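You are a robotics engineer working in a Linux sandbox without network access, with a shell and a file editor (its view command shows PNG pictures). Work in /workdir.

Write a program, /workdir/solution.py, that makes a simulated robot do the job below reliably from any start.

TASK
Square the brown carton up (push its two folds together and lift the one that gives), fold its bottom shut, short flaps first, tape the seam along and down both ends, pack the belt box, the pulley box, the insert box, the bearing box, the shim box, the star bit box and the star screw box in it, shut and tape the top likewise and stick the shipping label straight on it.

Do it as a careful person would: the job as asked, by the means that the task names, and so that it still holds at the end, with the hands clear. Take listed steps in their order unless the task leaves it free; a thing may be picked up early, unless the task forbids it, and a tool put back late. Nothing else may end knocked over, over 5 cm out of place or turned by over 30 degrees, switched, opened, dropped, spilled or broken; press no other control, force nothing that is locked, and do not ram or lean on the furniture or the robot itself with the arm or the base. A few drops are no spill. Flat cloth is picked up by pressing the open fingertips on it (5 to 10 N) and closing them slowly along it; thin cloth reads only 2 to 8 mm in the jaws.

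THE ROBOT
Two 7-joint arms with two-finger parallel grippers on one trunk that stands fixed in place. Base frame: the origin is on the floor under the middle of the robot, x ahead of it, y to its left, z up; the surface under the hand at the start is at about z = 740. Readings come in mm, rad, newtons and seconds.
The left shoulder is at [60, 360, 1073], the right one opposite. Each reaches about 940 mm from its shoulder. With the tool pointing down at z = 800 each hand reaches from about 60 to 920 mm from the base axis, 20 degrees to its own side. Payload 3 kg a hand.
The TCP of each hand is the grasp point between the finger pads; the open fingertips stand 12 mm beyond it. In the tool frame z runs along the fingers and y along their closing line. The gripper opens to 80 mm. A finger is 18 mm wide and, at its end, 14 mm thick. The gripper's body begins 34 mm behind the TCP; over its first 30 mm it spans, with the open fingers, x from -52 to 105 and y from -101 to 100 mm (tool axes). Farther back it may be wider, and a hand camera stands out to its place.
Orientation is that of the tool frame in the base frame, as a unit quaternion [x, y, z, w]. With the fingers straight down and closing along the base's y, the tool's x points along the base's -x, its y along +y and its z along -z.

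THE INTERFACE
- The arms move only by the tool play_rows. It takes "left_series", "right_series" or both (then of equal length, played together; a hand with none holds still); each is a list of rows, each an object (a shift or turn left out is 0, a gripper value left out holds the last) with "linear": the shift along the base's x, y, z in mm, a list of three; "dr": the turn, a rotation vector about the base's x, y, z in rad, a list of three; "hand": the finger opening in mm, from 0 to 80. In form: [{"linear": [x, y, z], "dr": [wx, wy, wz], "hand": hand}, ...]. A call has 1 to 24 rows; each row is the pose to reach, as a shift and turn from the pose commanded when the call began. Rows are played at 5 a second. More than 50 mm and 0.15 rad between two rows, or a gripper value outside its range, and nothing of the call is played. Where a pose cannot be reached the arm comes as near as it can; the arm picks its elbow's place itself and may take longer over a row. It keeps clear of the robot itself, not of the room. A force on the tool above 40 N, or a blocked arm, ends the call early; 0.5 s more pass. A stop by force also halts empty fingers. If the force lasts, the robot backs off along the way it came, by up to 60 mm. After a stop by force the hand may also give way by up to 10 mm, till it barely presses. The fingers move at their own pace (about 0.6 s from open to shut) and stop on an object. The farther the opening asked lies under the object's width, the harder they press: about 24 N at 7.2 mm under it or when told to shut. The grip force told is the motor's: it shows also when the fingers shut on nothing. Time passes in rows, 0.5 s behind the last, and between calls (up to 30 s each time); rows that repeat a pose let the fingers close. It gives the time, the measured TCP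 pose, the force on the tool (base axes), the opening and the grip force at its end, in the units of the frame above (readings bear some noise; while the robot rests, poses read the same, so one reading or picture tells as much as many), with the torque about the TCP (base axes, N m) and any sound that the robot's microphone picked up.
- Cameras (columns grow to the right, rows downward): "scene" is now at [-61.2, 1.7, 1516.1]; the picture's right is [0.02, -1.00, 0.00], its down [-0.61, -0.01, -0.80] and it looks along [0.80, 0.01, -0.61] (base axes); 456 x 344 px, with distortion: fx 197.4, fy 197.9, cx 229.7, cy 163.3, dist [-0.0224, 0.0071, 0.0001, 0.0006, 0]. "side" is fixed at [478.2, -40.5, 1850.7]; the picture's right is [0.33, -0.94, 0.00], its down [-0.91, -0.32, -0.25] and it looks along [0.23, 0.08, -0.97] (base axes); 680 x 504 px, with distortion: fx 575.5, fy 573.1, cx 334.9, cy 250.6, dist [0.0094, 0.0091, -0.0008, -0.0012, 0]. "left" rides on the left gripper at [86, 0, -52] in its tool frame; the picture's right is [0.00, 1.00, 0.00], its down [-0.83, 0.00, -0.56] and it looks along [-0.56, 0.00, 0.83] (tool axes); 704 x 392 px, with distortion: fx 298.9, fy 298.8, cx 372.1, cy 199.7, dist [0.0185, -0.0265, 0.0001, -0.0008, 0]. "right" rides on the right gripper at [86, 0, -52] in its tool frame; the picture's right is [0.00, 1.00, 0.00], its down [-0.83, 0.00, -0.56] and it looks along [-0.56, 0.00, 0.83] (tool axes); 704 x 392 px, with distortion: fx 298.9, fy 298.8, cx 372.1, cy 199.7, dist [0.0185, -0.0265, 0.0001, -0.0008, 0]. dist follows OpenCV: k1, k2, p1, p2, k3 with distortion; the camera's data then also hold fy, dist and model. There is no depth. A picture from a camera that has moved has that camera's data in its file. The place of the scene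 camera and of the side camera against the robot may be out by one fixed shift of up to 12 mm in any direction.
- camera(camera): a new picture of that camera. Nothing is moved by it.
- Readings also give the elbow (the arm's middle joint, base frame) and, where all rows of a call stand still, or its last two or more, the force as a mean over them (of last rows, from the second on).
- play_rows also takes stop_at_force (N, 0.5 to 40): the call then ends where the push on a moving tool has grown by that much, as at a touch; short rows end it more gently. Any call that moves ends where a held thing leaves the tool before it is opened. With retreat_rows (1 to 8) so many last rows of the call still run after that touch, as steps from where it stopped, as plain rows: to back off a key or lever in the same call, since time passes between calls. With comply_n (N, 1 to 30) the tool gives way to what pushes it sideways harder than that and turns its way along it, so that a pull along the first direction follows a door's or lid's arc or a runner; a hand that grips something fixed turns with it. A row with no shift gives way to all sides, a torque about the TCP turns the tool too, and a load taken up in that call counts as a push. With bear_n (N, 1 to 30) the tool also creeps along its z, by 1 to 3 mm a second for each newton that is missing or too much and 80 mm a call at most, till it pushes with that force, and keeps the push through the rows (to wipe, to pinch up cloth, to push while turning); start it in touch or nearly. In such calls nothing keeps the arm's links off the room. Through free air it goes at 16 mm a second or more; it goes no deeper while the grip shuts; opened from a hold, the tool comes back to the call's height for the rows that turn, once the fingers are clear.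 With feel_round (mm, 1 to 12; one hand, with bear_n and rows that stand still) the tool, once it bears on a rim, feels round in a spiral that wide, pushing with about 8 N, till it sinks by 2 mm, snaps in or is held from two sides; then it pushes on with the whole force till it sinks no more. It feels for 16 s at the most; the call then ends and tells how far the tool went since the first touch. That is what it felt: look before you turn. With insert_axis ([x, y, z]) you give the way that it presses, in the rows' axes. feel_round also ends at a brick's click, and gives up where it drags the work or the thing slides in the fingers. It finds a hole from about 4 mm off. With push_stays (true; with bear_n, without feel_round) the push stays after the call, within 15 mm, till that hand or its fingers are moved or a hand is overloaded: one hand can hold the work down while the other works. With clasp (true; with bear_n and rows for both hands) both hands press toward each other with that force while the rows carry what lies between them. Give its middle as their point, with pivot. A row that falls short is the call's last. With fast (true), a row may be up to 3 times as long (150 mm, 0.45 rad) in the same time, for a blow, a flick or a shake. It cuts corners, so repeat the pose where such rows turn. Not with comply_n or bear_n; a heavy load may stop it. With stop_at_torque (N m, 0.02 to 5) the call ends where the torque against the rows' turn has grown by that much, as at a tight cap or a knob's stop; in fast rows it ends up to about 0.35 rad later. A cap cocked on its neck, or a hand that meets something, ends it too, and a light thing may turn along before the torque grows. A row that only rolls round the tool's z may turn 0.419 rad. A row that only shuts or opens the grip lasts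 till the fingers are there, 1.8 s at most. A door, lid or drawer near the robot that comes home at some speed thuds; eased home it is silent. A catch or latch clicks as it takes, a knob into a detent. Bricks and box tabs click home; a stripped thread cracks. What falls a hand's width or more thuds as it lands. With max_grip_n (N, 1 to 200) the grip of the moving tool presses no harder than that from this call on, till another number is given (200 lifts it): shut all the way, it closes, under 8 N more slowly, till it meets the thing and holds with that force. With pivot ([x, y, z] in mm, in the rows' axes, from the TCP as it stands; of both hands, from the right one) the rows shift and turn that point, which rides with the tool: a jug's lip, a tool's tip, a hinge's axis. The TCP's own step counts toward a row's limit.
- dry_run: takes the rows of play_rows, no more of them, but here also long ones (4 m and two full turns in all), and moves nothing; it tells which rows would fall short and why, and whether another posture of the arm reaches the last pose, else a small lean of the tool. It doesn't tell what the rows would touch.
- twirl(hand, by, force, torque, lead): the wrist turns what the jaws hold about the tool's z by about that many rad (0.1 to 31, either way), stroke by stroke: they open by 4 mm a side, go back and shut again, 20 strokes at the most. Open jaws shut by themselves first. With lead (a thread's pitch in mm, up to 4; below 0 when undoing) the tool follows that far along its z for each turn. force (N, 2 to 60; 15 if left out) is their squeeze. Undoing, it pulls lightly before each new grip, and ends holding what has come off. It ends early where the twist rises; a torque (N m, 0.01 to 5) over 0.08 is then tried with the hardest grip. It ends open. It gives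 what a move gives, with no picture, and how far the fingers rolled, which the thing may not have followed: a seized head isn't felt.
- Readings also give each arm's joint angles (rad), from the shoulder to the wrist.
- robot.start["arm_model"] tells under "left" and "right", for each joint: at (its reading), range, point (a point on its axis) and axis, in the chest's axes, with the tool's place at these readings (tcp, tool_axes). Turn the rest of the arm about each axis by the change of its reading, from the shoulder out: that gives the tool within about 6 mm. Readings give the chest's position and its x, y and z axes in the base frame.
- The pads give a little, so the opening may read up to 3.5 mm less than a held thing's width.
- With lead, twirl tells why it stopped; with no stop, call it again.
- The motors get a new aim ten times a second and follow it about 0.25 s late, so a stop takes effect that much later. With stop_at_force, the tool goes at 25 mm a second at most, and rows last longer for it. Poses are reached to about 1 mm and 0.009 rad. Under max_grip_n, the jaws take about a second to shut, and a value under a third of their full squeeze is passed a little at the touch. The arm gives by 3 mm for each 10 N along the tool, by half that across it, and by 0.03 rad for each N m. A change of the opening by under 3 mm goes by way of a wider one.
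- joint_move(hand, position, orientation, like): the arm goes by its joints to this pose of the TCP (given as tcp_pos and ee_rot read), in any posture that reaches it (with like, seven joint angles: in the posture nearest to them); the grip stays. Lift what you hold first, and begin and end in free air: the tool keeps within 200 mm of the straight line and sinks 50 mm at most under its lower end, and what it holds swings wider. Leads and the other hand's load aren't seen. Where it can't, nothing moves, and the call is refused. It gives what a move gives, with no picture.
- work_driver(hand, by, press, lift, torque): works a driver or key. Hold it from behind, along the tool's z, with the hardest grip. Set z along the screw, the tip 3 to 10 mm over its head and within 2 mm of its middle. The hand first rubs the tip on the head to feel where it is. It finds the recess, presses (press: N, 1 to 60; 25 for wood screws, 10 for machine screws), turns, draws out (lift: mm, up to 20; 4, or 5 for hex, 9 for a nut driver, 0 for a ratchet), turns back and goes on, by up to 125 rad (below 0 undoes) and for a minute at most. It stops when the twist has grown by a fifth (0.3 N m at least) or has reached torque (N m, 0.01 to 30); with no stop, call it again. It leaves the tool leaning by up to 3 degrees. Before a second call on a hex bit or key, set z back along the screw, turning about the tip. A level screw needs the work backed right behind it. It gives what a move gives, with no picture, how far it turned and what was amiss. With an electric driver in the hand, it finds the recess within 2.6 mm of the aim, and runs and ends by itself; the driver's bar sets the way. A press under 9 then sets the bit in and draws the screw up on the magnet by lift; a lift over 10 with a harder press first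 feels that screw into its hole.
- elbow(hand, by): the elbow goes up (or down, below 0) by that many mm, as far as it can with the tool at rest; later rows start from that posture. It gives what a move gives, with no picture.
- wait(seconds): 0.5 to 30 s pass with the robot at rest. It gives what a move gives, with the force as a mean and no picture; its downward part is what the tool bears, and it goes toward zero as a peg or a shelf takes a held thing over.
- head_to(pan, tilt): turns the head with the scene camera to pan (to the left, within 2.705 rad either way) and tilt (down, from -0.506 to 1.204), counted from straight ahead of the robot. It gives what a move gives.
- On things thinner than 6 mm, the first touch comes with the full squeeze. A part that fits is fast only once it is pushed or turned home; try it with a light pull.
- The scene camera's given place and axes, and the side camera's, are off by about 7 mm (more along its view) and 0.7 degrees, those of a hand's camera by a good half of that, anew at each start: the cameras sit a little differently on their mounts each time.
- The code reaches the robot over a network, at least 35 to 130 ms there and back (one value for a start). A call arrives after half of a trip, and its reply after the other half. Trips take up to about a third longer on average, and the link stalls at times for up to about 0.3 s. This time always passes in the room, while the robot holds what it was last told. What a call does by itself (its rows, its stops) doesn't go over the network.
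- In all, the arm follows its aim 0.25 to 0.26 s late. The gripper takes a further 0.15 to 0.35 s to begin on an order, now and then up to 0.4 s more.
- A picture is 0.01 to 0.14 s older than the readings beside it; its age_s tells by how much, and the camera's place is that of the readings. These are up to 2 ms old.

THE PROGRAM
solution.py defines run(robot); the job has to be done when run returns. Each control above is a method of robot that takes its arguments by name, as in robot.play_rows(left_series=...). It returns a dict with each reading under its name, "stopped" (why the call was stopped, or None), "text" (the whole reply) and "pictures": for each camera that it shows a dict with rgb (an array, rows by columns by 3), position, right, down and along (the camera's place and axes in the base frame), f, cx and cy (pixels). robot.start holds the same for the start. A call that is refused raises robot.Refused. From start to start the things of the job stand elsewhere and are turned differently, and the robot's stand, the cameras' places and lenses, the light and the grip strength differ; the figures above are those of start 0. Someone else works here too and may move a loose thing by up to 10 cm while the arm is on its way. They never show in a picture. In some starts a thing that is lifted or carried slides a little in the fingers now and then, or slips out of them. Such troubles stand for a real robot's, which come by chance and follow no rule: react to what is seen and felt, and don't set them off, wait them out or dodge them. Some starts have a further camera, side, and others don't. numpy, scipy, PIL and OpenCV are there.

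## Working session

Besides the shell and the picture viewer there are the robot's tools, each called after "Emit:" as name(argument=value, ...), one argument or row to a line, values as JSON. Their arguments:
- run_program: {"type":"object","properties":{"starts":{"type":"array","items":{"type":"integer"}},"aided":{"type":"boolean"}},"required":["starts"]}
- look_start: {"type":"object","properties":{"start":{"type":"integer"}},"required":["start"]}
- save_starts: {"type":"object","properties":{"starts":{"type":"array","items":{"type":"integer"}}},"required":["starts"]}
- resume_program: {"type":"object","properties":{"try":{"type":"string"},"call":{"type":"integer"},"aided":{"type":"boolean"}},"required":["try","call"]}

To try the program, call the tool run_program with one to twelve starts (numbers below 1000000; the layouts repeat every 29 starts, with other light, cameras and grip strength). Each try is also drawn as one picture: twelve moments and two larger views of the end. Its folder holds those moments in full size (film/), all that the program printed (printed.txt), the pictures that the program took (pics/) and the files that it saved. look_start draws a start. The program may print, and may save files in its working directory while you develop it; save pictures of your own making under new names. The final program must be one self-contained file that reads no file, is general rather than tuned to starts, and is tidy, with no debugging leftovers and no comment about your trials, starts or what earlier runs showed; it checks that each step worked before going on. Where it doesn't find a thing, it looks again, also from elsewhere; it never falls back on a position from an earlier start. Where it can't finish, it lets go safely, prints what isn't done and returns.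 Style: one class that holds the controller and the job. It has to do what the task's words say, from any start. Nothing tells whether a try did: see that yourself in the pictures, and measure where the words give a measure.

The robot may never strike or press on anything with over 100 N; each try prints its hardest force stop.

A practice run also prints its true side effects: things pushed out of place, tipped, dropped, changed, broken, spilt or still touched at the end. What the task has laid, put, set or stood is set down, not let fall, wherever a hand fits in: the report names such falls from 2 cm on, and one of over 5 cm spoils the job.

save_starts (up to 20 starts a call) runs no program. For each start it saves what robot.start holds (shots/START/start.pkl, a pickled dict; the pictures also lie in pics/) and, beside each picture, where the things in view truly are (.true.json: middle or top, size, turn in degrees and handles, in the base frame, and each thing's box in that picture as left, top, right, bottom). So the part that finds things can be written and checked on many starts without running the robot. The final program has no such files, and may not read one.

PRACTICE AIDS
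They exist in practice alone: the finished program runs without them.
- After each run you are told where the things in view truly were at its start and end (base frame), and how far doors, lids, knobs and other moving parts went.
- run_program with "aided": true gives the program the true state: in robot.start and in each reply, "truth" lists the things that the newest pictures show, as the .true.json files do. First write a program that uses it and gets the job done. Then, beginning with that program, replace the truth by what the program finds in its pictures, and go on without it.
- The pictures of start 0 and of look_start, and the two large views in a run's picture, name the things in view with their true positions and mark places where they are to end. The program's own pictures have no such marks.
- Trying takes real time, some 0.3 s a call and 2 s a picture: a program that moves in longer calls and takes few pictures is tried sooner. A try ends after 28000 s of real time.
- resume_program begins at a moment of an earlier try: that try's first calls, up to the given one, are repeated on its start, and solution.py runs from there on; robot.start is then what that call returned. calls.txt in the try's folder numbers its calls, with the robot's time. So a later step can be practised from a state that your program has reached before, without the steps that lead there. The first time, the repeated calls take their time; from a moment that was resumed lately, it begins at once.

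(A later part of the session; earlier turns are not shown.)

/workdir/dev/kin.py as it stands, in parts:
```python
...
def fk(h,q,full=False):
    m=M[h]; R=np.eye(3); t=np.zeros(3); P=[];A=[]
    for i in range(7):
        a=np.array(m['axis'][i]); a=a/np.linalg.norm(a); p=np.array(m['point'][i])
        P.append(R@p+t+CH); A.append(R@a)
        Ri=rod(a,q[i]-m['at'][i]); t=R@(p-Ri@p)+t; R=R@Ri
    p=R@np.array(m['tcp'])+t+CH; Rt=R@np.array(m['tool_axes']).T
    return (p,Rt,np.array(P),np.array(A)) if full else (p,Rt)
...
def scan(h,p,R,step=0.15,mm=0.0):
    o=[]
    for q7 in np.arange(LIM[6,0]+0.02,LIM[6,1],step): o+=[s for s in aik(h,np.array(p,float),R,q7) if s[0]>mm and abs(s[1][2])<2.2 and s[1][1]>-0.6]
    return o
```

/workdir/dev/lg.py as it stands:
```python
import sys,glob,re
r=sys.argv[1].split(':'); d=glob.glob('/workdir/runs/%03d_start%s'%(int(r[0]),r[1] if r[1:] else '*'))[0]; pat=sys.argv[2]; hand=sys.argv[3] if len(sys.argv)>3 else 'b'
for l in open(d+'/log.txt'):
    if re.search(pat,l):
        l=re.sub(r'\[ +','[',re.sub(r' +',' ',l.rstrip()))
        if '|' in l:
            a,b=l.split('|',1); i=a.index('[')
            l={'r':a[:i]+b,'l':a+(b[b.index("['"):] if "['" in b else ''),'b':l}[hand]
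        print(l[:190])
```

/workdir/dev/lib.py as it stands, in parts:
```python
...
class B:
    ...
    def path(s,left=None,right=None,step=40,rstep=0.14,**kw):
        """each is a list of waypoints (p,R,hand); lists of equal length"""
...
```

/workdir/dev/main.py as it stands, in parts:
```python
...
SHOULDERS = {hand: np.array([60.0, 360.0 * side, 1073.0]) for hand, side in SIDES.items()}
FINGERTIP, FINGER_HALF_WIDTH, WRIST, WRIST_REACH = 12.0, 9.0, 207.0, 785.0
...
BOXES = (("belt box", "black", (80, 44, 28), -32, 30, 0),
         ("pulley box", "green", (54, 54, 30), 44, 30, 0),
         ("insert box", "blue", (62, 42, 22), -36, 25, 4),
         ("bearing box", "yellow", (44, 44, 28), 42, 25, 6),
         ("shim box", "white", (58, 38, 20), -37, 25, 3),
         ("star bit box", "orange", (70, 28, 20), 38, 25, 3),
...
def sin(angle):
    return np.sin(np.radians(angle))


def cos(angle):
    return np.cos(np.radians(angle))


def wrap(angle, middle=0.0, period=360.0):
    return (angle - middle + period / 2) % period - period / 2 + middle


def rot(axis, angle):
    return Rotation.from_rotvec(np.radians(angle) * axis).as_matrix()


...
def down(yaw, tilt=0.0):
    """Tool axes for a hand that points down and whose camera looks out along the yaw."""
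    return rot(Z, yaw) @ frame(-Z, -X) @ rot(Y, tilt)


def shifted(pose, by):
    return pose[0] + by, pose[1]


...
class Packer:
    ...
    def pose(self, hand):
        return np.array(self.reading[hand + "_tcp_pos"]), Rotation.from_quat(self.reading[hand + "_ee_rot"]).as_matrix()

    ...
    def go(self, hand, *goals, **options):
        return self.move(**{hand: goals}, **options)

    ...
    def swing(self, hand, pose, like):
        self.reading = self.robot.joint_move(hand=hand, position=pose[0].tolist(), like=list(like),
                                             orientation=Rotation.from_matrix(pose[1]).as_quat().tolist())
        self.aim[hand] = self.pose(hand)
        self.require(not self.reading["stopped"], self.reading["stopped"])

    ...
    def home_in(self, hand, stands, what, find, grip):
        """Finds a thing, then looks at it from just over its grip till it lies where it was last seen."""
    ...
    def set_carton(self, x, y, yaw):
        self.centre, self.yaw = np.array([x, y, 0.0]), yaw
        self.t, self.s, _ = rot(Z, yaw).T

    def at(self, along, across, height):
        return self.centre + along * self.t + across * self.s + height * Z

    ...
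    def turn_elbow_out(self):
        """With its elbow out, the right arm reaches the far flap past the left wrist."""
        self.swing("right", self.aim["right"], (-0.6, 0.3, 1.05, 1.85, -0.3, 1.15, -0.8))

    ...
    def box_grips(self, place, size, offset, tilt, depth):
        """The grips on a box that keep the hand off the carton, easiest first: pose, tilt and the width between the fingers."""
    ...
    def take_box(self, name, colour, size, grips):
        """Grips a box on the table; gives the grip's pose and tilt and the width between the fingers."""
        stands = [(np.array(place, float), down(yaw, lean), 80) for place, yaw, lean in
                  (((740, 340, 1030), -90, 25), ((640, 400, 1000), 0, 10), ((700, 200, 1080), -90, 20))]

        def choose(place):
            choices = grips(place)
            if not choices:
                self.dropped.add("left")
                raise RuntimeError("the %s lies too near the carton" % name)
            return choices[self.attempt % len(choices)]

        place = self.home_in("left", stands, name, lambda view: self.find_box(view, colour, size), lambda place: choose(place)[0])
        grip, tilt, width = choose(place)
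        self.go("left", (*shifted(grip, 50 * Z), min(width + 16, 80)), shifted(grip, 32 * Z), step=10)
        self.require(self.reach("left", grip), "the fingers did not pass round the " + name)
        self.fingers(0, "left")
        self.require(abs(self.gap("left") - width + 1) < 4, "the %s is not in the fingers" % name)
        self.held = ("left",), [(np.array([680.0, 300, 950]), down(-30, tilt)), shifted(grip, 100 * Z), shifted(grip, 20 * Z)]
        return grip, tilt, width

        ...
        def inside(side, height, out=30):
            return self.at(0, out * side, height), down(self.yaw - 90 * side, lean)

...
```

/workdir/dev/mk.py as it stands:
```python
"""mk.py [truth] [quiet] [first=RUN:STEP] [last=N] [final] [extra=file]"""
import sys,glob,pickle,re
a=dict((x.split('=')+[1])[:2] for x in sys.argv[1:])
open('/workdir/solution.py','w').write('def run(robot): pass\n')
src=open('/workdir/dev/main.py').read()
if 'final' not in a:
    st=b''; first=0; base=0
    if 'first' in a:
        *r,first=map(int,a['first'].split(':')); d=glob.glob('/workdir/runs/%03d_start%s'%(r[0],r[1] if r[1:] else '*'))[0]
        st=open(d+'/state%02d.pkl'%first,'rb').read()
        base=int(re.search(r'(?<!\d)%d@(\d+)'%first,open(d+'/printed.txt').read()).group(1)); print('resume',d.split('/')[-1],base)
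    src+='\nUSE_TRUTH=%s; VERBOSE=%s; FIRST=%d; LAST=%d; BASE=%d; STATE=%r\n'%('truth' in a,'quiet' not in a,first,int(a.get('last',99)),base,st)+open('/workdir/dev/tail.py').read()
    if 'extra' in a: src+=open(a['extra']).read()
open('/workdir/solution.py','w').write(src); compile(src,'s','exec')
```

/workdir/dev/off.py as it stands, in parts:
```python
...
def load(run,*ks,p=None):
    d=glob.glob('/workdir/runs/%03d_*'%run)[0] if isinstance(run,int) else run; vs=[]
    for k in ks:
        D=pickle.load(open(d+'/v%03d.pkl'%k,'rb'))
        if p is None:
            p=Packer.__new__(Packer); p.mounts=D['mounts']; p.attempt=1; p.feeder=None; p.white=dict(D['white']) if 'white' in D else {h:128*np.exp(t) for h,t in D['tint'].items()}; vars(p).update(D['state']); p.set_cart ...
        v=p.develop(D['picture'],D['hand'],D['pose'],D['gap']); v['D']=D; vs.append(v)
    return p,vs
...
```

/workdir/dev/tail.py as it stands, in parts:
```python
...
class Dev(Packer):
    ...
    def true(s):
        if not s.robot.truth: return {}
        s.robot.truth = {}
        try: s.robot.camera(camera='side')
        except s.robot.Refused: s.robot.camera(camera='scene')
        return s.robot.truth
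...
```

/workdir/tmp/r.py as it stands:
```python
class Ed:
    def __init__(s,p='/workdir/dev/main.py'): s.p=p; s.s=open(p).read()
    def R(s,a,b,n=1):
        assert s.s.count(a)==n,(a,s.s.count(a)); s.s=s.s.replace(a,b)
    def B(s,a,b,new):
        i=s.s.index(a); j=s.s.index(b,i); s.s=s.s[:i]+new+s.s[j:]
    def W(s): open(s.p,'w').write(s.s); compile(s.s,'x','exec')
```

View /workdir/tmp/m.png

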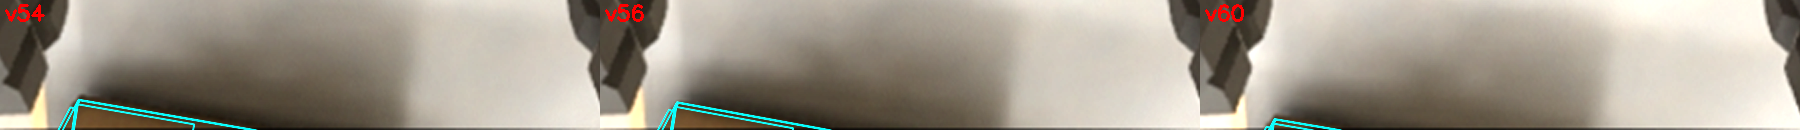

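```bash
cd /workdir; grep -E "^(339|340|365|366) " runs/110*/joints.txt | cut -d'|' -f1; cat > tmp/a.py <<'E'
import sys,re; sys.path.insert(0,'/workdir/dev')
from off import *
import kin
p,vs=load(glob.glob('runs/110_*')[0],56)
a=np.radians(52); fl=np.array([p.at(x,80+r*np.sin(a),844+r*np.cos(a)) for x in np.linspace(-110,110,45) for r in np.linspace(0,80,17)])
for pos,yaw,tilt in (((808.5,290,769),-91,30),((715,298,767),-70,30),((620,287,760),-93,25),((800,296,769),-86,30)):
    print(pos)
    for m,q,e in kin.scan('left',pos,down(yaw,tilt),0.12):
        if e[2]<1100: continue
        _,_,P,A=kin.fk('left',q,True)
        print('  ',np.round(q,2).tolist(),e.round(),'W',P[4].round(),'d',np.linalg.norm(fl-P[4],axis=1).min().round(),'d7',np.linalg.norm(fl-P[6],axis=1).min().round(), 'axis6',np.round(A[5],2).tolist())
E
python3 tmp/a.py
```

```text
339 take_box:1268 0.38 1.11 -0.30 1.09 -0.28 1.10 -1.20 e[ 364.  261. 1145.] 
340 reach:285 0.37 1.18 -0.29 1.04 -0.28 1.08 -1.19 e[ 369.  264. 1120.] 
365 take_box:1268 -0.02 0.84 0.05 1.74 -0.47 0.05 -2.70 e[ 352.  363. 1224.] 
366 reach:285 0.03 0.91 0.00 1.71 -0.40 0.00 -2.74 e[ 357.  352. 1201.] 
(808.5, 290, 769)
   [-0.56, 1.26, 0.03, 1.05, 0.1, 1.05, -1.35] [ 358.  231. 1106.] W [631. 700. 892.] d 551.0 d7 596.0 axis6 [-0.57, 0.81, -0.1]
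   [-0.41, 1.19, -0.02, 1.05, -0.2, 1.06, -1.23] [ 367.  257. 1119.] W [677. 637. 941.] d 497.0 d7 550.0 axis6 [-0.29, 0.94, 0.17]
   [-0.23, 1.16, -0.13, 1.04, -0.52, 1.11, -1.11] [ 375.  290. 1124.] W [711. 565. 970.] d 438.0 d7 504.0 axis6 [0.05, 0.86, 0.5]
   [0.0, 1.2, -0.37, 1.0, -0.93, 1.24, -0.99] [ 382.  331. 1116.] W [734. 490. 972.] d 370.0 d7 470.0 axis6 [0.41, 0.4, 0.82]
(715, 298, 767)
   [-0.87, 1.22, -0.4, 1.45, 0.47, 1.11, -1.23] [ 312.  162. 1133.] W [287. 903. 833.] d 812.0 d7 863.0 axis6 [-0.98, 0.15, 0.13]
   [-0.75, 1.1, -0.31, 1.46, 0.23, 1.06, -1.11] [ 324.  189. 1160.] W [397. 863. 886.] d 737.0 d7 789.0 axis6 [-0.88, 0.46, 0.14]
   [-0.61, 1.01, -0.26, 1.46, 0.01, 1.04, -0.99] [ 335.  219. 1180.] W [489. 803. 932.] d 660.0 d7 713.0 axis6 [-0.67, 0.71, 0.21]
   [-0.44, 0.95, -0.24, 1.46, -0.21, 1.06, -0.87] [ 345.  253. 1192.] W [570. 720. 967.] d 574.0 d7 628.0 axis6 [-0.38, 0.86, 0.33]
   [-0.25, 0.93, -0.23, 1.45, -0.44, 1.1, -0.75] [ 354.  291. 1197.] W [636. 614. 988.] d 475.0 d7 533.0 axis6 [-0.03, 0.89, 0.46]
   [-0.01, 0.95, -0.26, 1.43, -0.7, 1.19, -0.63] [ 363.  336. 1192.] W [680. 486. 983.] d 358.0 d7 429.0 axis6 [0.34, 0.72, 0.61]
   [0.26, 1.07, -0.34, 1.4, -1.03, 1.36, -0.51] [ 371.  391. 1168.] W [687. 350. 929.] d 218.0 d7 326.0 axis6 [0.68, 0.27, 0.68]
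(620, 287, 760)
   [-1.29, 1.19, -0.98, 2.0, 0.87, 0.76, -1.83] [ 215.   83. 1151.] W [-225.  766.  918.] d 1019.0 d7 1103.0 axis6 [-0.34, -0.85, 0.41]
   [-1.19, 1.05, -0.9, 2.03, 0.66, 0.66, -1.71] [ 233.  107. 1187.] W [-154.  805.  933.] d 990.0 d7 1082.0 axis6 [-0.58, -0.7, 0.41]
   [-1.1, 0.95, -0.85, 2.04, 0.47, 0.6, -1.59] [ 246.  130. 1211.] W [-89. 830. 948.] d 961.0 d7 1057.0 axis6 [-0.75, -0.51, 0.42]
   [-1.01, 0.87, -0.8, 2.06, 0.29, 0.56, -1.47] [ 258.  153. 1230.] W [-23. 846. 961.] d 928.0 d7 1024.0 axis6 [-0.86, -0.28, 0.44]
   [-0.91, 0.81, -0.74, 2.06, 0.11, 0.54, -1.35] [ 268.  176. 1244.] W [ 49. 854. 971.] d 889.0 d7 981.0 axis6 [-0.89, -0.01, 0.45]
   [-0.8, 0.75, -0.68, 2.06, -0.07, 0.54, -1.23] [ 278.  200. 1256.] W [132. 850. 979.] d 839.0 d7 924.0 axis6 [-0.85, 0.27, 0.46]
   [-0.68, 0.71, -0.6, 2.06, -0.25, 0.55, -1.11] [ 287.  225. 1265.] W [227. 829. 986.] d 774.0 d7 848.0 axis6 [-0.7, 0.54, 0.46]
   [-0.52, 0.67, -0.51, 2.05, -0.43, 0.59, -0.99] [ 296.  254. 1272.] W [336. 779. 990.] d 683.0 d7 743.0 axis6 [-0.43, 0.77, 0.46]
   [-0.33, 0.65, -0.39, 2.03, -0.62, 0.64, -0.87] [ 305.  288. 1276.] W [451. 680. 991.] d 555.0 d7 599.0 axis6 [-0.03, 0.89, 0.46]
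   [-0.07, 0.65, -0.25, 2.01, -0.82, 0.73, -0.75] [ 315.  330. 1275.] W [546. 512. 981.] d 374.0 d7 402.0 axis6 [0.45, 0.77, 0.45]
   [0.25, 0.72, -0.08, 1.98, -1.07, 0.89, -0.63] [ 325.  389. 1262.] W [560. 271. 943.] d 133.0 d7 163.0 axis6 [0.87, 0.3, 0.4]
(800, 296, 769)
   [-0.49, 1.21, 0.01, 1.06, -0.03, 1.09, -1.23] [ 362.  244. 1116.] W [654. 671. 920.] d 525.0 d7 570.0 axis6 [-0.45, 0.89, 0.01]
   [-0.33, 1.16, -0.06, 1.06, -0.33, 1.12, -1.11] [ 371.  274. 1126.] W [695. 601. 960.] d 467.0 d7 523.0 axis6 [-0.14, 0.94, 0.31]
   [-0.13, 1.16, -0.22, 1.03, -0.67, 1.2, -0.99] [ 378.  309. 1126.] W [724. 526. 978.] d 404.0 d7 481.0 axis6 [0.2, 0.73, 0.66]
   [0.16, 1.28, -0.57, 1.0, -1.2, 1.4, -0.87] [ 385.  359. 1103.] W [738. 449. 954.] d 328.0 d7 453.0 axis6 [0.57, -0.06, 0.82]
```

```bash
cd /workdir; cat > tmp/a.py <<'E'
import sys,re; sys.path.insert(0,'/workdir/dev')
from off import *
import kin
p,vs=load(glob.glob('runs/110_*')[0],56)
a=np.radians(52); fl=np.array([p.at(x,80+r*np.sin(a),844+r*np.cos(a)) for x in np.linspace(-110,110,45) for r in np.linspace(0,80,17)])
for l in open(glob.glob('runs/110_*')[0]+'/joints.txt'):
    n=int(l.split()[0])
    if n in (322,340,342,343,366,383,401,421):
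        q=np.array(l.split()[2:9],float); pp,R,P,A=kin.fk('left',q,True)
        print(n,pp.round(),'W',P[4].round(),P[5].round(),'P7',P[6].round(),'d',[np.linalg.norm(fl-P[i],axis=1).min().round() for i in (5,6)],np.round(A[5],2).tolist(), 'Wtool',((P[5]-pp)@R).round())
E
python3 tmp/a.py; for s in 87 88 89 90 91 8 9 10 11 12; do echo -n "$s: "; python3 dev/lg.py 106:$s 'stand v' | tail -n +9 | awk '{printf "%s %s %s | ", $3,$4,$5}' | cut -c1-200; grep -h "reach:285" runs/106_start$s/log.txt | tail -9 | sed -E 's/^[0-9]+ reach:285 t[0-9]+ \[ *([0-9.]+) +(-?[0-9.]+) .*/\1,\2/' | tr '\n' ' '; echo; done
```

```text
322 [715. 299. 767.] W [669. 224. 974.] [669. 224. 974.] P7 [732. 253. 854.] d [np.float64(119.0), np.float64(135.0)] [0.35, 0.85, 0.39] Wtool [  55.  -69. -207.]
340 [809. 291. 770.] W [726. 216. 965.] [726. 216. 965.] P7 [808. 241. 856.] d [np.float64(116.0), np.float64(138.0)] [0.38, 0.8, 0.47] Wtool [  33.  -82. -207.]
342 [711. 223. 943.] W [ 617.  162. 1138.] [ 617.  162. 1138.] P7 [ 702.  173. 1029.] d [np.float64(245.0), np.float64(144.0)] [0.5, 0.73, 0.47] Wtool [  29.  -83. -207.]
343 [672.  17. 901.] W [ 586.  -30. 1104.] [ 586.  -30. 1104.] P7 [662. -32. 988.] d [np.float64(275.0), np.float64(176.0)] [0.67, 0.61, 0.42] Wtool [  47.  -75. -207.]
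366 [795. 304. 771.] W [623. 343. 910.] [623. 343. 910.] P7 [745. 305. 858.] d [np.float64(196.0), np.float64(186.0)] [0.37, 0.91, 0.19] Wtool [ -81.  -34. -207.]
383 [620. 285. 761.] W [534. 227. 961.] [534. 227. 961.] P7 [618. 243. 851.] d [np.float64(115.0), np.float64(105.0)] [0.36, 0.84, 0.4] Wtool [  29.  -83. -207.]
401 [627. 407. 759.] W [508. 368. 946.] [508. 368. 946.] P7 [608. 370. 850.] d [np.float64(238.0), np.float64(224.0)] [0.39, 0.82, 0.42] Wtool [  -4.  -88. -207.]
421 [893. 289. 757.] W [729. 317. 909.] [729. 317. 909.] P7 [852. 300. 847.] d [np.float64(192.0), np.float64(205.0)] [0.1, 0.99, -0.08] Wtool [ -86.   16. -207.]
87: [660.3 -10. -17.4] | [668. -10.2 -11.5] | [668.2 -10.3 -11.3] | [668.8 -10.3 -11.2] | [665.6 -11. -11.3] | [665.8 -12.6 -11.6] | [667.5 -10.1 -10.9] | [667.5 -10.4 -11.3] | 
809.1,309.2 630.9,311.9 605.2,412.4 867.1,267.8 795.5,462.9 714.5,404.8 696.9,140.8 697.4,140.5 697.4,140.6 
88: [655.2 -8. -16.7] | [664.2 -8.7 -10.5] | [662. -7.9 -10.2] | [660.8 -8.2 -10.5] | [660.6 -8. -10.4] | [650.8 -6.5 -10.8] | [650.5 -6.8 -11.4] | [650.4 -6.6 -11.8] | 
713.1,136. 724.2,315. 704.5,306.3 801.2,325.5 616.3,275.2 597.4,434.2 899.2,326.9 829.4,417.4 718.2,459.8 
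89: [659.3 -9. -17.3] | [668.4 -11.1 -11.3] | [667.8 -11.1 -11.7] | [665.7 -28.7 -10. | [665.7 -28.7 -10. | [659.1 70.3 38.5] | [659.1 70.3 38.5] | [556. 42.2 86.9] | 
712.3,129.4 694.8,214.3 808.3,288.3 794.,305.4 806.3,290. 794.6,308.1 
90: [653.9 -7.7 -16.4] | [659.3 -5.9 -10.2] | [657.1 -6. -10.5] | [656.8 -6. -10.4] | [656.4 -4.8 -10.4] | [656.4 -6.3 -10.4] | [657.7 -4.5 -10. | [658.8 -5.7 -9.8] | 
804.9,313.5 636.3,306.2 644.4,444.5 882.8,419.4 799.7,406.6 735.,411.7 685.2,149.1 684.7,146.4 684.7,146.4 
91: [660.5 -10.5 -16.8] | [668. -10.5 -11.4] | [668.3 -11.5 -11.9] | [668.2 -14.5 -11.3] | [668.1 -14.6 -11.5] | [663.3 -13.9 -12.8] | [664.6 -13.9 -13.4] | [664.8 -12.1 -14.4] | 
720.2,125.9 682.3,301.5 804.3,254.3 590.1,280.5 647.7,437.9 659.1,445.9 878.2,331. 848.,438.2 714.,457.2 
8: [658. -10.7 -18.1] | [665.1 -10.4 -12.9] | [664.2 -10.5 -12.7] | [664.5 -10.3 -12.6] | [662.3 -9.8 -13. | [662.6 -10.6 -13.1] | [664.6 -10. -12.7] | [664.5 -10.3 -12.6] | 
801.8,296.6 624.5,308.8 638.8,403.5 877.,339.7 804.6,408.5 727.1,413.7 697.2,139.3 701.3,140.6 701.2,140.5 
9: [659.2 -10.2 -16.9] | [668.1 -10. -11.9] | [668.8 -9.1 -11.9] | [667.7 -10. -12.1] | [663.2 -8.6 -12.4] | [663.9 -9.5 -12.2] | [665.2 -8.4 -11.7] | [665. -8.8 -11.8] | 
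801.,296.5 624.3,309.2 639.3,403.8 877.9,338.3 803.7,408. 725.5,414.1 696.,141.5 696.2,141.1 696.2,141.2 
10: [654.6 -10.2 -16.5] | [661. -9.9 -10.8] | [658.7 -10.6 -10.8] | [659.1 -10.6 -10.7] | [678.4 53.1 12.9] | [678.7 53.3 13.3] | [676.4 73.1 21.9] | [676.1 73.5 21.8] | [675.8 73.6 21.9] | [676.3 73. 21.
624.9,307. 641.6,405.6 691.1,230.4 880.1,336.1 805.6,406.8 725.7,415.5 719.9,415.6 606.2,359.7 601.6,359.4 
11: [660.6 -10.4 -17.2] | [670.5 -12.8 -11.5] | [669.8 -13.1 -11.8] | [669.8 -13.6 -11.9] | [665.8 -12.2 -12.1] | [666. -14.2 -11.9] | [667.2 -13.8 -11.6] | [667.2 -13.6 -11.6] | [667.2 -13.7 -11.6] | 
801.2,297.4 627.4,308.8 638.9,404.5 879.3,337.7 806.6,407.2 727.7,413.8 698.5,138.8 699.,137.5 699.1,137.6 
12: [657.9 -8.7 -16.7] | [665.6 -8. -10.7] | [664.4 -6.4 -10.6] | [664.6 -6.1 -10.6] | [664.4 -6.6 -10.8] | [661.4 -7.5 -12.1] | [661.9 -9. -13.3] | [662. -8.9 -14.5] | [659.2 -7.7 -14.6] | [659.2 -10.8 -
630.2,309.9 640.5,403.9 877.9,339.6 804.8,407.8 727.,414.3 697.5,143.6 697.1,139.8 697.4,140.2 697.4,140.2 
```

```bash
cd /workdir; cat > tmp/e.py <<'E'
from r import Ed
e=Ed()
e.R('''        short = [hand for hand in rows if np.linalg.norm(self.pose(hand)[0] - rows[hand][-1][0]) > 25]
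        for hand in rows:
            self.aim[hand] = self.pose(hand) if stopped or hand in short else rows[hand][-1][:2]
''','''        short = [hand for hand in rows if np.linalg.norm(self.pose(hand)[0] - rows[hand][-1][0]) > 25]
        cut = stopped or short or "out of reach" in self.reading["text"]
        for hand in rows:
            self.aim[hand] = self.pose(hand) if cut else rows[hand][-1][:2]
''')
e.R('''                reach = np.linalg.norm(position - WRIST * axes[:, 2] - SHOULDERS["left"])
                cost = width + abs(lean) + more + abs(yaw + 90) / 20 + 10 * max(reach - WRIST_REACH, 0)
''','''                wrist = position - WRIST * axes[:, 2]
                along, across, _ = (wrist - self.centre) @ rot(Z, self.yaw)
                stretch = max(np.linalg.norm(wrist - SHOULDERS["left"]) - WRIST_REACH, 0)
                near_flap = np.clip(240 - across, 0, 30) * (along > -60)
                cost = width + abs(lean) + more + abs(yaw + 90) / 20 + 10 * stretch + near_flap
''')
e.R('''        place = self.home_in("left", stands, name,''','''        self.go("left", stands[0])
        self.swing("left", stands[0], ELBOW_OUT["left"])
        place = self.home_in("left", stands, name,''')
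e.R('''    def turn_elbow_out(self):
        """With its elbow out, the right arm reaches the far flap past the left wrist."""
        self.swing("right", self.aim["right"], (-0.6, 0.3, 1.05, 1.85, -0.3, 1.15, -0.8))

''','')
e.R('self.turn_elbow_out()','self.swing("right", self.aim["right"], ELBOW_OUT["right"])',2)
e.R('''TABLE, TRAVEL = 740.0, 1100.0
''','''# Postures that keep the left forearm off the open flaps and the right one off the left wrist.
ELBOW_OUT = {"left": (-0.7, 0.7, 0.9, 1.4, -0.55, 1.55, -0.9), "right": (-0.6, 0.3, 1.05, 1.85, -0.3, 1.15, -0.8)}
TABLE, TRAVEL = 740.0, 1100.0
''')
e.R('''        beside = self.at(-60, 300, aside[0][2]), inside(first, 0)[1]
        self.go("left", shifted(grip, 55 * Z), aside, ((aside[0] + beside[0]) / 2, down(-90 if first > 0 else -30, lean)), beside,
                inside(first, 950, 240 * first))
''','''        beside = self.at(-60, 300, aside[0][2])
        self.go("left", shifted(grip, 55 * Z), aside, ((aside[0] + beside) / 2, down(-90, lean)),
                (beside, down(self.yaw - 45 - 45 * first, lean)), (beside, inside(first, 0)[1]), inside(first, 950, 240 * first))
''')
e.W()
E
PYTHONPATH=tmp python3 tmp/e.py; cat > tmp/a.py <<'E'
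import sys,json; sys.path.insert(0,'/workdir/dev')
from off import *
p,vs=load('runs/106_start89',44); p.attempt=0
for st in range(6):
    T={}
    for f in glob.glob('shots/%d/pics/*.true.json'%st):
        j=json.load(open(f)); T.update({t['name']:t for t in (j if isinstance(j,list) else j.get('things',j.get('truth')))})
    p.set_carton(665,-10,-11)
    print(st,[[round(wrap(np.degrees(np.arctan2(*g[0][1][1::-1,1]))-90,-90)) for g in p.box_grips(np.r_[T[b[0]]['centre'][:2],T[b[0]]['yaw']],b[2],abs(b[3])-30,b[4],b[5])] for b in BOXES if b[0] in T])
E
python3 tmp/a.py
```

```text
0 [[-92], [-88, -178], [-75, -165, 15], [-93, -3, -183], [-184], [-62, -152], [-67, -157, 23]]
1 [[-77], [-177, -87], [-105, -15, -195], [-100, -10, -190], [-165], [-91, -181], [-80, -170, 10]]
2 [[-72], [-181, -91], [-93, -3, -183], [-118, -28, -208], [-195], [-76, -166], [-68, -158, 22]]
3 [[-92], [-100, -190], [-99, -9, -189], [-97, -7, -187], [-105, -195], [-122, -212], [-96, -6, -186]]
4 [[-77], [-187], [-167, 13], [-102, -12, -192], [-116, -206], [-126], [-103, -13, -193]]
5 [[-92], [-176, -86], [-87, -177, 3], [-95, -5, -185], [-178], [-94, -184], [-84, -174, 6]]
```

```bash
cd /workdir; sed -i 's/(np.array(\[680.0, 300, 950\]), down(-30, tilt))/(np.array([680.0, 300, 950]), down(-60, tilt))/' dev/main.py; grep -n "680.0, 300, 950" dev/main.py; python3 dev/mk.py quiet
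```

```text
1276:        self.held = ("left",), [(np.array([680.0, 300, 950]), down(-60, tilt)), shifted(grip, 100 * Z), shifted(grip, 20 * Z)]
```

Emit:
run_program(
  starts=[116,117,118,119,120,13,14,15,16,17],
)

```text
start 116: the program ran to its end; ended at 357 s after 194 calls; force stops 0; side effects: none; picture: runs/111_start116/film.png
truly, at the start (base frame, mm): brown carton middle [679.0, 139.0, 742.0], turned -76.0 degrees; belt box middle [710.0, 320.0, 754.0], turned -92.0 degrees; brown carton inside top [635.0, 128.0, 823.0], turned -76.0 degrees; pulley box middle [809.0, 323.0, 755.0], turned -88.0 degrees; insert box middle [632.0, 320.0, 751.0], turned -75.0 degrees; bearing box middle [608.0, 424.0, 754.0], turned -93.0 degrees; shim box middle [876.0, 266.0, 750.0], turned -94.0 degrees; star bit box middle [792.0, 470.0, 750.0], turned -62.0 degrees; star screw box middle [713.0, 413.0, 751.0], turned -67.0 degrees; shipping label middle [810.0, -419.0, 815.0], turned -85.0 degrees; brown carton back bottom flap middle [629.0, -38.0, 751.0], turned to 0.0 degrees (shut 90.0, open 0.0); brown carton back wall middle [718.0, -16.0, 751.0], turned to 178.0 degrees (shut 90.0, open 0.0); red tape gun middle [744.0, -241.0, 769.0], turned 2.0 degrees; brown carton back top flap middle [806.0, 7.0, 751.0], turned to 0.0 degrees (shut 90.0, open 0.0); brown carton front bottom flap middle [590.0, 117.0, 742.0], turned to 0.0 degrees (shut 90.0, open 0.0); brown carton left bottom flap middle [586.0, 147.0, 748.0], turned to 0.0 degrees (shut 90.0, open 0.0)
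truly, at the end (base frame, mm): brown carton middle [616.0, -90.0, 871.0], turned -24.0 degrees; belt box middle [710.0, 320.0, 754.0], turned -92.0 degrees; pulley box middle [809.0, 323.0, 755.0], turned -88.0 degrees; insert box middle [632.0, 320.0, 751.0], turned -75.0 degrees; bearing box middle [608.0, 424.0, 754.0], turned -93.0 degrees; shim box middle [876.0, 266.0, 750.0], turned -94.0 degrees; star bit box middle [792.0, 470.0, 750.0], turned -62.0 degrees; star screw box middle [713.0, 413.0, 751.0], turned -67.0 degrees; shipping label middle [810.0, -419.0, 815.0], turned -85.0 degrees; brown carton front bottom flap middle [629.0, -60.0, 947.0], turned to 52.0 degrees (shut 90.0, open 0.0); brown carton back bottom flap middle [671.0, 30.0, 947.0], turned to 52.0 degrees (shut 90.0, open 0.0); red tape gun middle [691.0, -221.0, 789.0], turned 52.0 degrees; brown carton left bottom flap middle [585.0, 14.0, 920.0], turned to 87.6 degrees (shut 90.0, open 0.0); brown carton right bottom flap middle [715.0, -44.0, 920.0], turned to 87.6 degrees (shut 90.0, open 0.0); brown carton back wall middle [684.0, 60.0, 871.0], turned to 90.5 degrees (shut 90.0, open 0.0); brown carton left wall middle [548.0, 30.0, 871.0], turned to 89.5 degrees (shut 90.0, open 0.0)
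truly, parts that move: brown carton back bottom flap turns from 90 (shut) to 0 (open) degrees: 0 at the start, -43.6 to 90.3 on the way, 52 at the end; brown carton back wall turns from 90 (shut) to 0 (open) degrees: 178 at the start, 90.5 to 178 on the way, 90.5 at the end; brown carton back top flap turns from 90 (shut) to 0 (open) degrees: 0 at the start, 0 to 0 on the way, 0 at the end; brown carton front bottom flap turns from 90 (shut) to 0 (open) degrees: 0 at the start, -44.2 to 90.3 on the way, 52 at the end; brown carton left bottom flap turns from 90 (shut) to 0 (open) degrees: 0 at the start, -6.8 to 96.2 on the way, 87.6 at the end; brown carton left wall turns from 90 (shut) to 0 (open) degrees: 2 at the start, 2 to 135 on the way, 89.5 at the end; brown carton left top flap turns from 90 (shut) to 0 (open) degrees: 0 at the start, 0 to 0 on the way, 0 at the end; brown carton front top flap turns from 90 (shut) to 0 (open) degrees: 0 at the start, 0 to 0.6 on the way, 0.6 at the end
0@0 1@53 2@74 3@101 4@119   #141 start_tape:1070 ['stopped in row 9 (right hand): the held thing left the tool; the commanded pose is now the measured one']
FAIL the bottom's tape RuntimeError('stopped in row 9 (right hand): the held thing left the tool; the commanded pose is now the measured one') [('seal', 1135), ('tape_seam', 1092), ('start_tape', 1070), ('go', 284), ('move', 255)] #141
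again 4@146    gun v30 [ 635.8 -290.4  773.7   52.4  -22.   268.3] 0 #160
  gun FAIL what fell lies out of reach [('restore_gun', 974), ('move_fallen_gun', 986), ('shove', 347)] #160
FAIL the bottom's tape RuntimeError('what fell lies out of reach') [('seal', 1133), ('restore_gun', 1550), ('restore_gun', 974), ('move_fallen_gun', 986), ('shove', 347)] #160
again 4@162    gun v35 [ 635.9 -290.   773.5   52.3  -21.7  268.6] 0 #176
  gun FAIL what fell lies out of reach [('restore_gun', 974), ('move_fallen_gun', 986), ('shove', 347)] #176
FAIL the bottom's tape RuntimeError('what fell lies out of reach') [('seal', 1133), ('restore_gun', 1550), ('restore_gun', 974), ('move_fallen_gun', 986), ('shove', 347)] #176
again 4@178    gun v40 [ 635.8 -290.1  773.5   52.4  -22.   268.4] 0 #192
  gun FAIL what fell lies out of reach [('restore_gun', 974), ('move_fallen_gun', 986), ('shove', 347)] #192
FAIL the bottom's tape RuntimeError('what fell lies out of reach') [('seal', 1133), ('restore_gun', 1550), ('restore_gun', 974), ('move_fallen_gun', 986), ('shove', 347)] #192
Stopped: what fell lies out of reach. Not done: the bottom's tape, putting the tape gun back, turning the carton over, opening the top, packing the belt box, packing the pulley box, packing the insert box, packing the bearing box, packing the shim box, packing the star bit box, packing the star screw box, the top's short flaps, the top's long flaps, the top's tape, putting the tape gun back, the label.
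100@194

start 117: the program ran to its end; ended at 1218 s after 677 calls; force stops 0; side effects: none; picture: runs/111_start117/film.png
truly, at the start (base frame, mm): brown carton middle [668.0, 97.0, 742.0], turned -91.0 degrees; belt box middle [726.0, 313.0, 754.0], turned -77.0 degrees; brown carton inside top [623.0, 98.0, 823.0], turned -91.0 degrees; pulley box middle [816.0, 326.0, 755.0], turned -87.0 degrees; insert box middle [619.0, 280.0, 751.0], turned -105.0 degrees; bearing box middle [601.0, 445.0, 754.0], turned -100.0 degrees; shim box middle [912.0, 330.0, 750.0], turned -75.0 degrees; star bit box middle [831.0, 425.0, 750.0], turned -91.0 degrees; star screw box middle [720.0, 464.0, 751.0], turned -80.0 degrees; shipping label middle [852.0, -417.0, 815.0], turned -106.0 degrees; brown carton back bottom flap middle [575.0, -62.0, 751.0], turned to 0.0 degrees (shut 90.0, open 0.0); brown carton right bottom flap middle [579.0, -92.0, 745.0], turned to -0.0 degrees (shut 90.0, open 0.0); brown carton back wall middle [666.0, -63.0, 751.0], turned to 178.0 degrees (shut 90.0, open 0.0); brown carton back top flap middle [758.0, -63.0, 751.0], turned to 0.0 degrees (shut 90.0, open 0.0); red tape gun middle [744.0, -241.0, 769.0], turned 2.0 degrees; brown carton front bottom flap middle [576.0, 98.0, 742.0], turned to 0.0 degrees (shut 90.0, open 0.0)
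truly, at the end (base frame, mm): brown carton middle [642.0, -89.0, 792.0], turned 168.0 degrees; belt box middle [646.0, -39.0, 757.0], turned 78.0 degrees; brown carton inside top [659.0, -9.0, 748.0], turned 168.0 degrees; pulley box middle [663.0, 36.0, 758.0], turned -102.0 degrees; insert box middle [646.0, -43.0, 782.0], turned 167.0 degrees; bearing box middle [662.0, 34.0, 787.0], turned -102.0 degrees; shim box middle [646.0, -47.0, 803.0], turned 168.0 degrees; star bit box middle [661.0, 33.0, 811.0], turned -101.0 degrees; star screw box middle [647.0, -43.0, 824.0], turned 168.0 degrees; shipping label middle [611.0, -39.0, 845.0], turned -102.0 degrees; brown carton front top flap middle [651.0, -49.0, 843.0], turned to 90.0 degrees (shut 90.0, open 0.0); brown carton back top flap middle [665.0, 32.0, 843.0], turned to 89.8 degrees (shut 90.0, open 0.0); brown carton right top flap middle [588.0, 7.0, 839.0], turned to 89.7 degrees (shut 90.0, open 0.0); brown carton back wall middle [673.0, 72.0, 792.0], turned to 91.1 degrees (shut 90.0, open 0.0); brown carton left top flap middle [727.0, -24.0, 839.0], turned to 89.7 degrees (shut 90.0, open 0.0); brown carton right wall middle [548.0, 14.0, 792.0], turned to 88.9 degrees (shut 90.0, open 0.0)
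truly, parts that move: brown carton back bottom flap turns from 90 (shut) to 0 (open) degrees: 0 at the start, -44.2 to 90.3 on the way, 90 at the end; brown carton right bottom flap turns from 90 (shut) to 0 (open) degrees: -0 at the start, -6.1 to 95.7 on the way, 89.7 at the end; brown carton back wall turns from 90 (shut) to 0 (open) degrees: 178 at the start, 45 to 178 on the way, 91.1 at the end; brown carton back top flap turns from 90 (shut) to 0 (open) degrees: 0 at the start, -90.3 to 90.3 on the way, 89.8 at the end; brown carton front bottom flap turns from 90 (shut) to 0 (open) degrees: 0 at the start, -43.1 to 90.3 on the way, 90 at the end; brown carton left bottom flap turns from 90 (shut) to 0 (open) degrees: 0 at the start, -7.2 to 95.8 on the way, 89.7 at the end; brown carton left wall turns from 90 (shut) to 0 (open) degrees: 2 at the start, 2 to 135 on the way, 88.9 at the end; brown carton left top flap turns from 90 (shut) to 0 (open) degrees: 0 at the start, -36.8 to 95.5 on the way, 89.7 at the end
0@0 1@53 2@74 3@101 4@119 5@204 6@227 7@255 8@275 9@294   #309 pack:1301 ['heard: thud', 'stopped in row 15 (left hand): the held thing left the tool; the commanded pose is now the measured one']
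FAIL packing the insert box RuntimeError('stopped in row 15 (left hand): the held thing left the tool; the commanded pose is now the measured one') [('<lambda>', 1426), ('pack', 1301), ('go', 284), ('move', 255)] #309
again 9@314    box v50 (62, 42, 22) [692.  254.5 169.7   1. ] 0 #329
  #342 pack:1301 ['stopped in row 24 (left hand): the held thing left the tool; the commanded pose is now the measured one']
FAIL packing the insert box RuntimeError('stopped in row 24 (left hand): the held thing left the tool; the commanded pose is now the measured one') [('<lambda>', 1426), ('pack', 1301), ('go', 284), ('move', 255)] #342
again 9@347    box v57 (62, 42, 22) [660.1 301.2 138.5   1. ] 0 #362
10@381 11@400 12@427 13@446   #461 pack:1301 ['stopped in row 8 (left hand): the held thing left the tool; the commanded pose is now the measured one']
FAIL packing the star screw box RuntimeError('stopped in row 8 (left hand): the held thing left the tool; the commanded pose is now the measured one') [('<lambda>', 1426), ('pack', 1301), ('go', 284), ('move', 255)] #461
again 13@466    box v74 (52, 34, 22) [659.8 291.7 249.8   1. ] 0 #481
14@500 15@517 16@537 17@619 The carton is packed, taped and labelled.
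100@677

start 118: the program ran to its end; ended at 1071 s after 566 calls; force stops 0; side effects: none; picture: runs/111_start118/film.png
truly, at the start (base frame, mm): brown carton middle [670.0, 127.0, 742.0], turned -70.0 degrees; belt box middle [698.0, 315.0, 754.0], turned -72.0 degrees; brown carton inside top [628.0, 112.0, 823.0], turned -70.0 degrees; pulley box middle [810.0, 304.0, 755.0], turned -91.0 degrees; insert box middle [621.0, 295.0, 751.0], turned -93.0 degrees; bearing box middle [638.0, 415.0, 754.0], turned -118.0 degrees; shim box middle [900.0, 284.0, 750.0], turned -105.0 degrees; star bit box middle [835.0, 425.0, 750.0], turned -76.0 degrees; star screw box middle [724.0, 465.0, 751.0], turned -68.0 degrees; shipping label middle [885.0, -400.0, 815.0], turned -92.0 degrees; brown carton back bottom flap middle [639.0, -55.0, 751.0], turned to 0.0 degrees (shut 90.0, open 0.0); brown carton front bottom flap middle [584.0, 96.0, 742.0], turned to 0.0 degrees (shut 90.0, open 0.0); brown carton left bottom flap middle [577.0, 125.0, 748.0], turned to 0.0 degrees (shut 90.0, open 0.0); brown carton back wall middle [725.0, -23.0, 751.0], turned to 178.0 degrees (shut 90.0, open 0.0); brown carton left wall middle [660.0, 155.0, 748.0], turned to 2.0 degrees (shut 90.0, open 0.0); red tape gun middle [744.0, -241.0, 769.0], turned 2.0 degrees
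truly, at the end (base frame, mm): brown carton middle [651.0, -93.0, 792.0], turned 168.0 degrees; belt box middle [662.0, -43.0, 757.0], turned 78.0 degrees; brown carton inside top [669.0, -13.0, 748.0], turned 168.0 degrees; pulley box middle [677.0, 31.0, 758.0], turned -12.0 degrees; insert box middle [660.0, -49.0, 782.0], turned 78.0 degrees; bearing box middle [676.0, 28.0, 787.0], turned -102.0 degrees; shim box middle [661.0, -47.0, 803.0], turned 168.0 degrees; star bit box middle [674.0, 25.0, 811.0], turned -101.0 degrees; star screw box middle [660.0, -48.0, 824.0], turned 79.0 degrees; shipping label middle [619.0, -40.0, 845.0], turned -102.0 degrees; brown carton back top flap middle [675.0, 28.0, 843.0], turned to 89.8 degrees (shut 90.0, open 0.0); brown carton front top flap middle [660.0, -53.0, 843.0], turned to 90.0 degrees (shut 90.0, open 0.0); brown carton right top flap middle [598.0, 3.0, 839.0], turned to 89.7 degrees (shut 90.0, open 0.0); brown carton back wall middle [683.0, 68.0, 792.0], turned to 91.2 degrees (shut 90.0, open 0.0); brown carton left top flap middle [737.0, -29.0, 839.0], turned to 89.7 degrees (shut 90.0, open 0.0); brown carton right wall middle [558.0, 11.0, 792.0], turned to 88.8 degrees (shut 90.0, open 0.0)
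truly, parts that move: brown carton back bottom flap turns from 90 (shut) to 0 (open) degrees: 0 at the start, -41.2 to 90.3 on the way, 90 at the end; brown carton front bottom flap turns from 90 (shut) to 0 (open) degrees: 0 at the start, -41.5 to 90.3 on the way, 90 at the end; brown carton left bottom flap turns from 90 (shut) to 0 (open) degrees: 0 at the start, -6.4 to 95 on the way, 89.7 at the end; brown carton back wall turns from 90 (shut) to 0 (open) degrees: 178 at the start, 45 to 178 on the way, 91.2 at the end; brown carton left wall turns from 90 (shut) to 0 (open) degrees: 2 at the start, 2 to 135 on the way, 88.8 at the end; brown carton left top flap turns from 90 (shut) to 0 (open) degrees: 0 at the start, -37.2 to 95.6 on the way, 89.7 at the end; brown carton front top flap turns from 90 (shut) to 0 (open) degrees: 0 at the start, -89.8 to 90.3 on the way, 90 at the end; brown carton right bottom flap turns from 90 (shut) to 0 (open) degrees: -0 at the start, -6.6 to 95.1 on the way, 89.7 at the end
0@0 1@53 2@74 3@101 4@119 5@203 6@226 7@254 8@274 9@293 10@313 11@332 12@352 13@371 14@391 15@408 16@428 17@508 The carton is packed, taped and labelled.
100@566

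start 119: the program ran to its end; ended at 1045 s after 568 calls; force stops 0; side effects: none; picture: runs/111_start119/film.png
truly, at the start (base frame, mm): brown carton middle [653.0, 141.0, 742.0], turned -78.0 degrees; belt box middle [735.0, 332.0, 754.0], turned -92.0 degrees; brown carton inside top [610.0, 132.0, 823.0], turned -78.0 degrees; pulley box middle [810.0, 327.0, 755.0], turned -100.0 degrees; insert box middle [637.0, 314.0, 751.0], turned -99.0 degrees; bearing box middle [648.0, 459.0, 754.0], turned -97.0 degrees; shim box middle [885.0, 427.0, 750.0], turned -105.0 degrees; star bit box middle [804.0, 414.0, 750.0], turned -122.0 degrees; star screw box middle [737.0, 419.0, 751.0], turned -96.0 degrees; shipping label middle [757.0, -399.0, 815.0], turned -118.0 degrees; brown carton back bottom flap middle [596.0, -34.0, 751.0], turned to 0.0 degrees (shut 90.0, open 0.0); brown carton front bottom flap middle [564.0, 123.0, 742.0], turned to 0.0 degrees (shut 90.0, open 0.0); brown carton back wall middle [686.0, -15.0, 751.0], turned to 178.0 degrees (shut 90.0, open 0.0); brown carton left bottom flap middle [561.0, 153.0, 748.0], turned to 0.0 degrees (shut 90.0, open 0.0); brown carton left wall middle [647.0, 171.0, 748.0], turned to 2.0 degrees (shut 90.0, open 0.0); brown carton back top flap middle [775.0, 3.0, 751.0], turned to 0.0 degrees (shut 90.0, open 0.0)
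truly, at the end (base frame, mm): brown carton middle [648.0, -93.0, 792.0], turned 168.0 degrees; belt box middle [657.0, -44.0, 757.0], turned 78.0 degrees; brown carton inside top [664.0, -13.0, 748.0], turned 168.0 degrees; pulley box middle [672.0, 30.0, 758.0], turned -102.0 degrees; insert box middle [656.0, -47.0, 782.0], turned 78.0 degrees; bearing box middle [670.0, 29.0, 787.0], turned -102.0 degrees; shim box middle [655.0, -46.0, 803.0], turned 168.0 degrees; star bit box middle [672.0, 25.0, 811.0], turned -102.0 degrees; star screw box middle [655.0, -48.0, 824.0], turned 79.0 degrees; shipping label middle [614.0, -42.0, 845.0], turned -102.0 degrees; brown carton front top flap middle [656.0, -53.0, 843.0], turned to 90.1 degrees (shut 90.0, open 0.0); brown carton back top flap middle [671.0, 28.0, 843.0], turned to 89.9 degrees (shut 90.0, open 0.0); brown carton right top flap middle [594.0, 2.0, 839.0], turned to 89.8 degrees (shut 90.0, open 0.0); brown carton back wall middle [679.0, 68.0, 792.0], turned to 90.8 degrees (shut 90.0, open 0.0); brown carton left top flap middle [733.0, -28.0, 839.0], turned to 89.8 degrees (shut 90.0, open 0.0); red tape gun middle [708.0, -241.0, 769.0], turned 2.0 degrees
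truly, parts that move: brown carton back bottom flap turns from 90 (shut) to 0 (open) degrees: 0 at the start, -42.2 to 90.3 on the way, 90 at the end; brown carton front bottom flap turns from 90 (shut) to 0 (open) degrees: 0 at the start, -42.7 to 90.3 on the way, 90 at the end; brown carton back wall turns from 90 (shut) to 0 (open) degrees: 178 at the start, 45 to 178 on the way, 90.8 at the end; brown carton left bottom flap turns from 90 (shut) to 0 (open) degrees: 0 at the start, -7 to 95.7 on the way, 89.7 at the end; brown carton left wall turns from 90 (shut) to 0 (open) degrees: 2 at the start, 2 to 135 on the way, 89.2 at the end; brown carton back top flap turns from 90 (shut) to 0 (open) degrees: 0 at the start, -91.1 to 90.3 on the way, 89.9 at the end; brown carton left top flap turns from 90 (shut) to 0 (open) degrees: 0 at the start, -38.5 to 95.6 on the way, 89.8 at the end; brown carton front top flap turns from 90 (shut) to 0 (open) degrees: 0 at the start, -89.5 to 90.3 on the way, 90.1 at the end
0@0 1@53 2@74 3@101 4@119 5@209 6@232 7@260 8@280 9@299 10@319 11@338 12@358 13@377 14@397 15@414 16@434 17@512 The carton is packed, taped and labelled.
100@568

start 120: the program ran to its end; ended at 1112 s after 575 calls; force stops 0; side effects: none; picture: runs/111_start120/film.png
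truly, at the start (base frame, mm): brown carton middle [711.0, 90.0, 742.0], turned -84.0 degrees; belt box middle [681.0, 300.0, 754.0], turned -77.0 degrees; brown carton inside top [667.0, 86.0, 823.0], turned -84.0 degrees; pulley box middle [803.0, 265.0, 755.0], turned -97.0 degrees; insert box middle [587.0, 284.0, 751.0], turned -77.0 degrees; bearing box middle [647.0, 447.0, 754.0], turned -102.0 degrees; shim box middle [878.0, 337.0, 750.0], turned -116.0 degrees; star bit box middle [851.0, 443.0, 750.0], turned -126.0 degrees; star screw box middle [714.0, 464.0, 751.0], turned -103.0 degrees; shipping label middle [724.0, -432.0, 815.0], turned -100.0 degrees; brown carton back bottom flap middle [636.0, -78.0, 751.0], turned to 0.0 degrees (shut 90.0, open 0.0); brown carton right bottom flap middle [643.0, -108.0, 745.0], turned to -0.0 degrees (shut 90.0, open 0.0); brown carton front bottom flap middle [620.0, 81.0, 742.0], turned to 0.0 degrees (shut 90.0, open 0.0); brown carton left bottom flap middle [621.0, 111.0, 748.0], turned to 0.0 degrees (shut 90.0, open 0.0); brown carton back wall middle [727.0, -69.0, 751.0], turned to 178.0 degrees (shut 90.0, open 0.0); brown carton left wall middle [708.0, 120.0, 748.0], turned to 2.0 degrees (shut 90.0, open 0.0)
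truly, at the end (base frame, mm): brown carton middle [651.0, -92.0, 792.0], turned 169.0 degrees; belt box middle [658.0, -42.0, 757.0], turned 79.0 degrees; brown carton inside top [666.0, -12.0, 748.0], turned 169.0 degrees; pulley box middle [674.0, 32.0, 758.0], turned -10.0 degrees; insert box middle [661.0, -44.0, 782.0], turned 79.0 degrees; bearing box middle [674.0, 28.0, 787.0], turned -101.0 degrees; shim box middle [662.0, -46.0, 803.0], turned 80.0 degrees; star bit box middle [673.0, 26.0, 811.0], turned -101.0 degrees; star screw box middle [660.0, -45.0, 824.0], turned 79.0 degrees; shipping label middle [616.0, -41.0, 845.0], turned -102.0 degrees; brown carton front top flap middle [658.0, -52.0, 843.0], turned to 90.0 degrees (shut 90.0, open 0.0); brown carton back top flap middle [673.0, 29.0, 843.0], turned to 89.8 degrees (shut 90.0, open 0.0); brown carton left top flap middle [735.0, -26.0, 839.0], turned to 89.7 degrees (shut 90.0, open 0.0); brown carton right top flap middle [596.0, 2.0, 839.0], turned to 89.7 degrees (shut 90.0, open 0.0); brown carton back wall middle [680.0, 69.0, 792.0], turned to 90.6 degrees (shut 90.0, open 0.0); brown carton left wall middle [775.0, -33.0, 792.0], turned to 89.4 degrees (shut 90.0, open 0.0)
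truly, parts that move: brown carton back bottom flap turns from 90 (shut) to 0 (open) degrees: 0 at the start, -42.6 to 90.3 on the way, 89.9 at the end; brown carton right bottom flap turns from 90 (shut) to 0 (open) degrees: -0 at the start, -5.6 to 95.1 on the way, 89.7 at the end; brown carton front bottom flap turns from 90 (shut) to 0 (open) degrees: 0 at the start, -41.7 to 90.3 on the way, 90 at the end; brown carton left bottom flap turns from 90 (shut) to 0 (open) degrees: 0 at the start, -6.9 to 94.9 on the way, 89.7 at the end; brown carton back wall turns from 90 (shut) to 0 (open) degrees: 178 at the start, 45 to 178 on the way, 90.6 at the end; brown carton left wall turns from 90 (shut) to 0 (open) degrees: 2 at the start, 2 to 135 on the way, 89.4 at the end; brown carton left top flap turns from 90 (shut) to 0 (open) degrees: 0 at the start, -38.1 to 95.2 on the way, 89.7 at the end; brown carton right wall turns from 90 (shut) to 0 (open) degrees: 2 at the start, 2 to 135 on the way, 89.4 at the end
0@0 1@53 2@74 3@101 4@119 5@203 6@226 7@254 8@274 9@293 10@313 11@332 12@355 13@374 14@394 15@411 16@431 17@509 FAIL the label Refused('it found no way there; nothing moved') [('stick_label', 1385), ('lay_label', 1369), ('park', 319), ('swing', 299), ('f', 1463), ('call', 67)] #538
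again 17@543 The carton is packed, taped and labelled.
100@574

start 13: the program ran to its end; ended at 1154 s after 643 calls; force stops 0; side effects: none; picture: runs/111_start13/film.png
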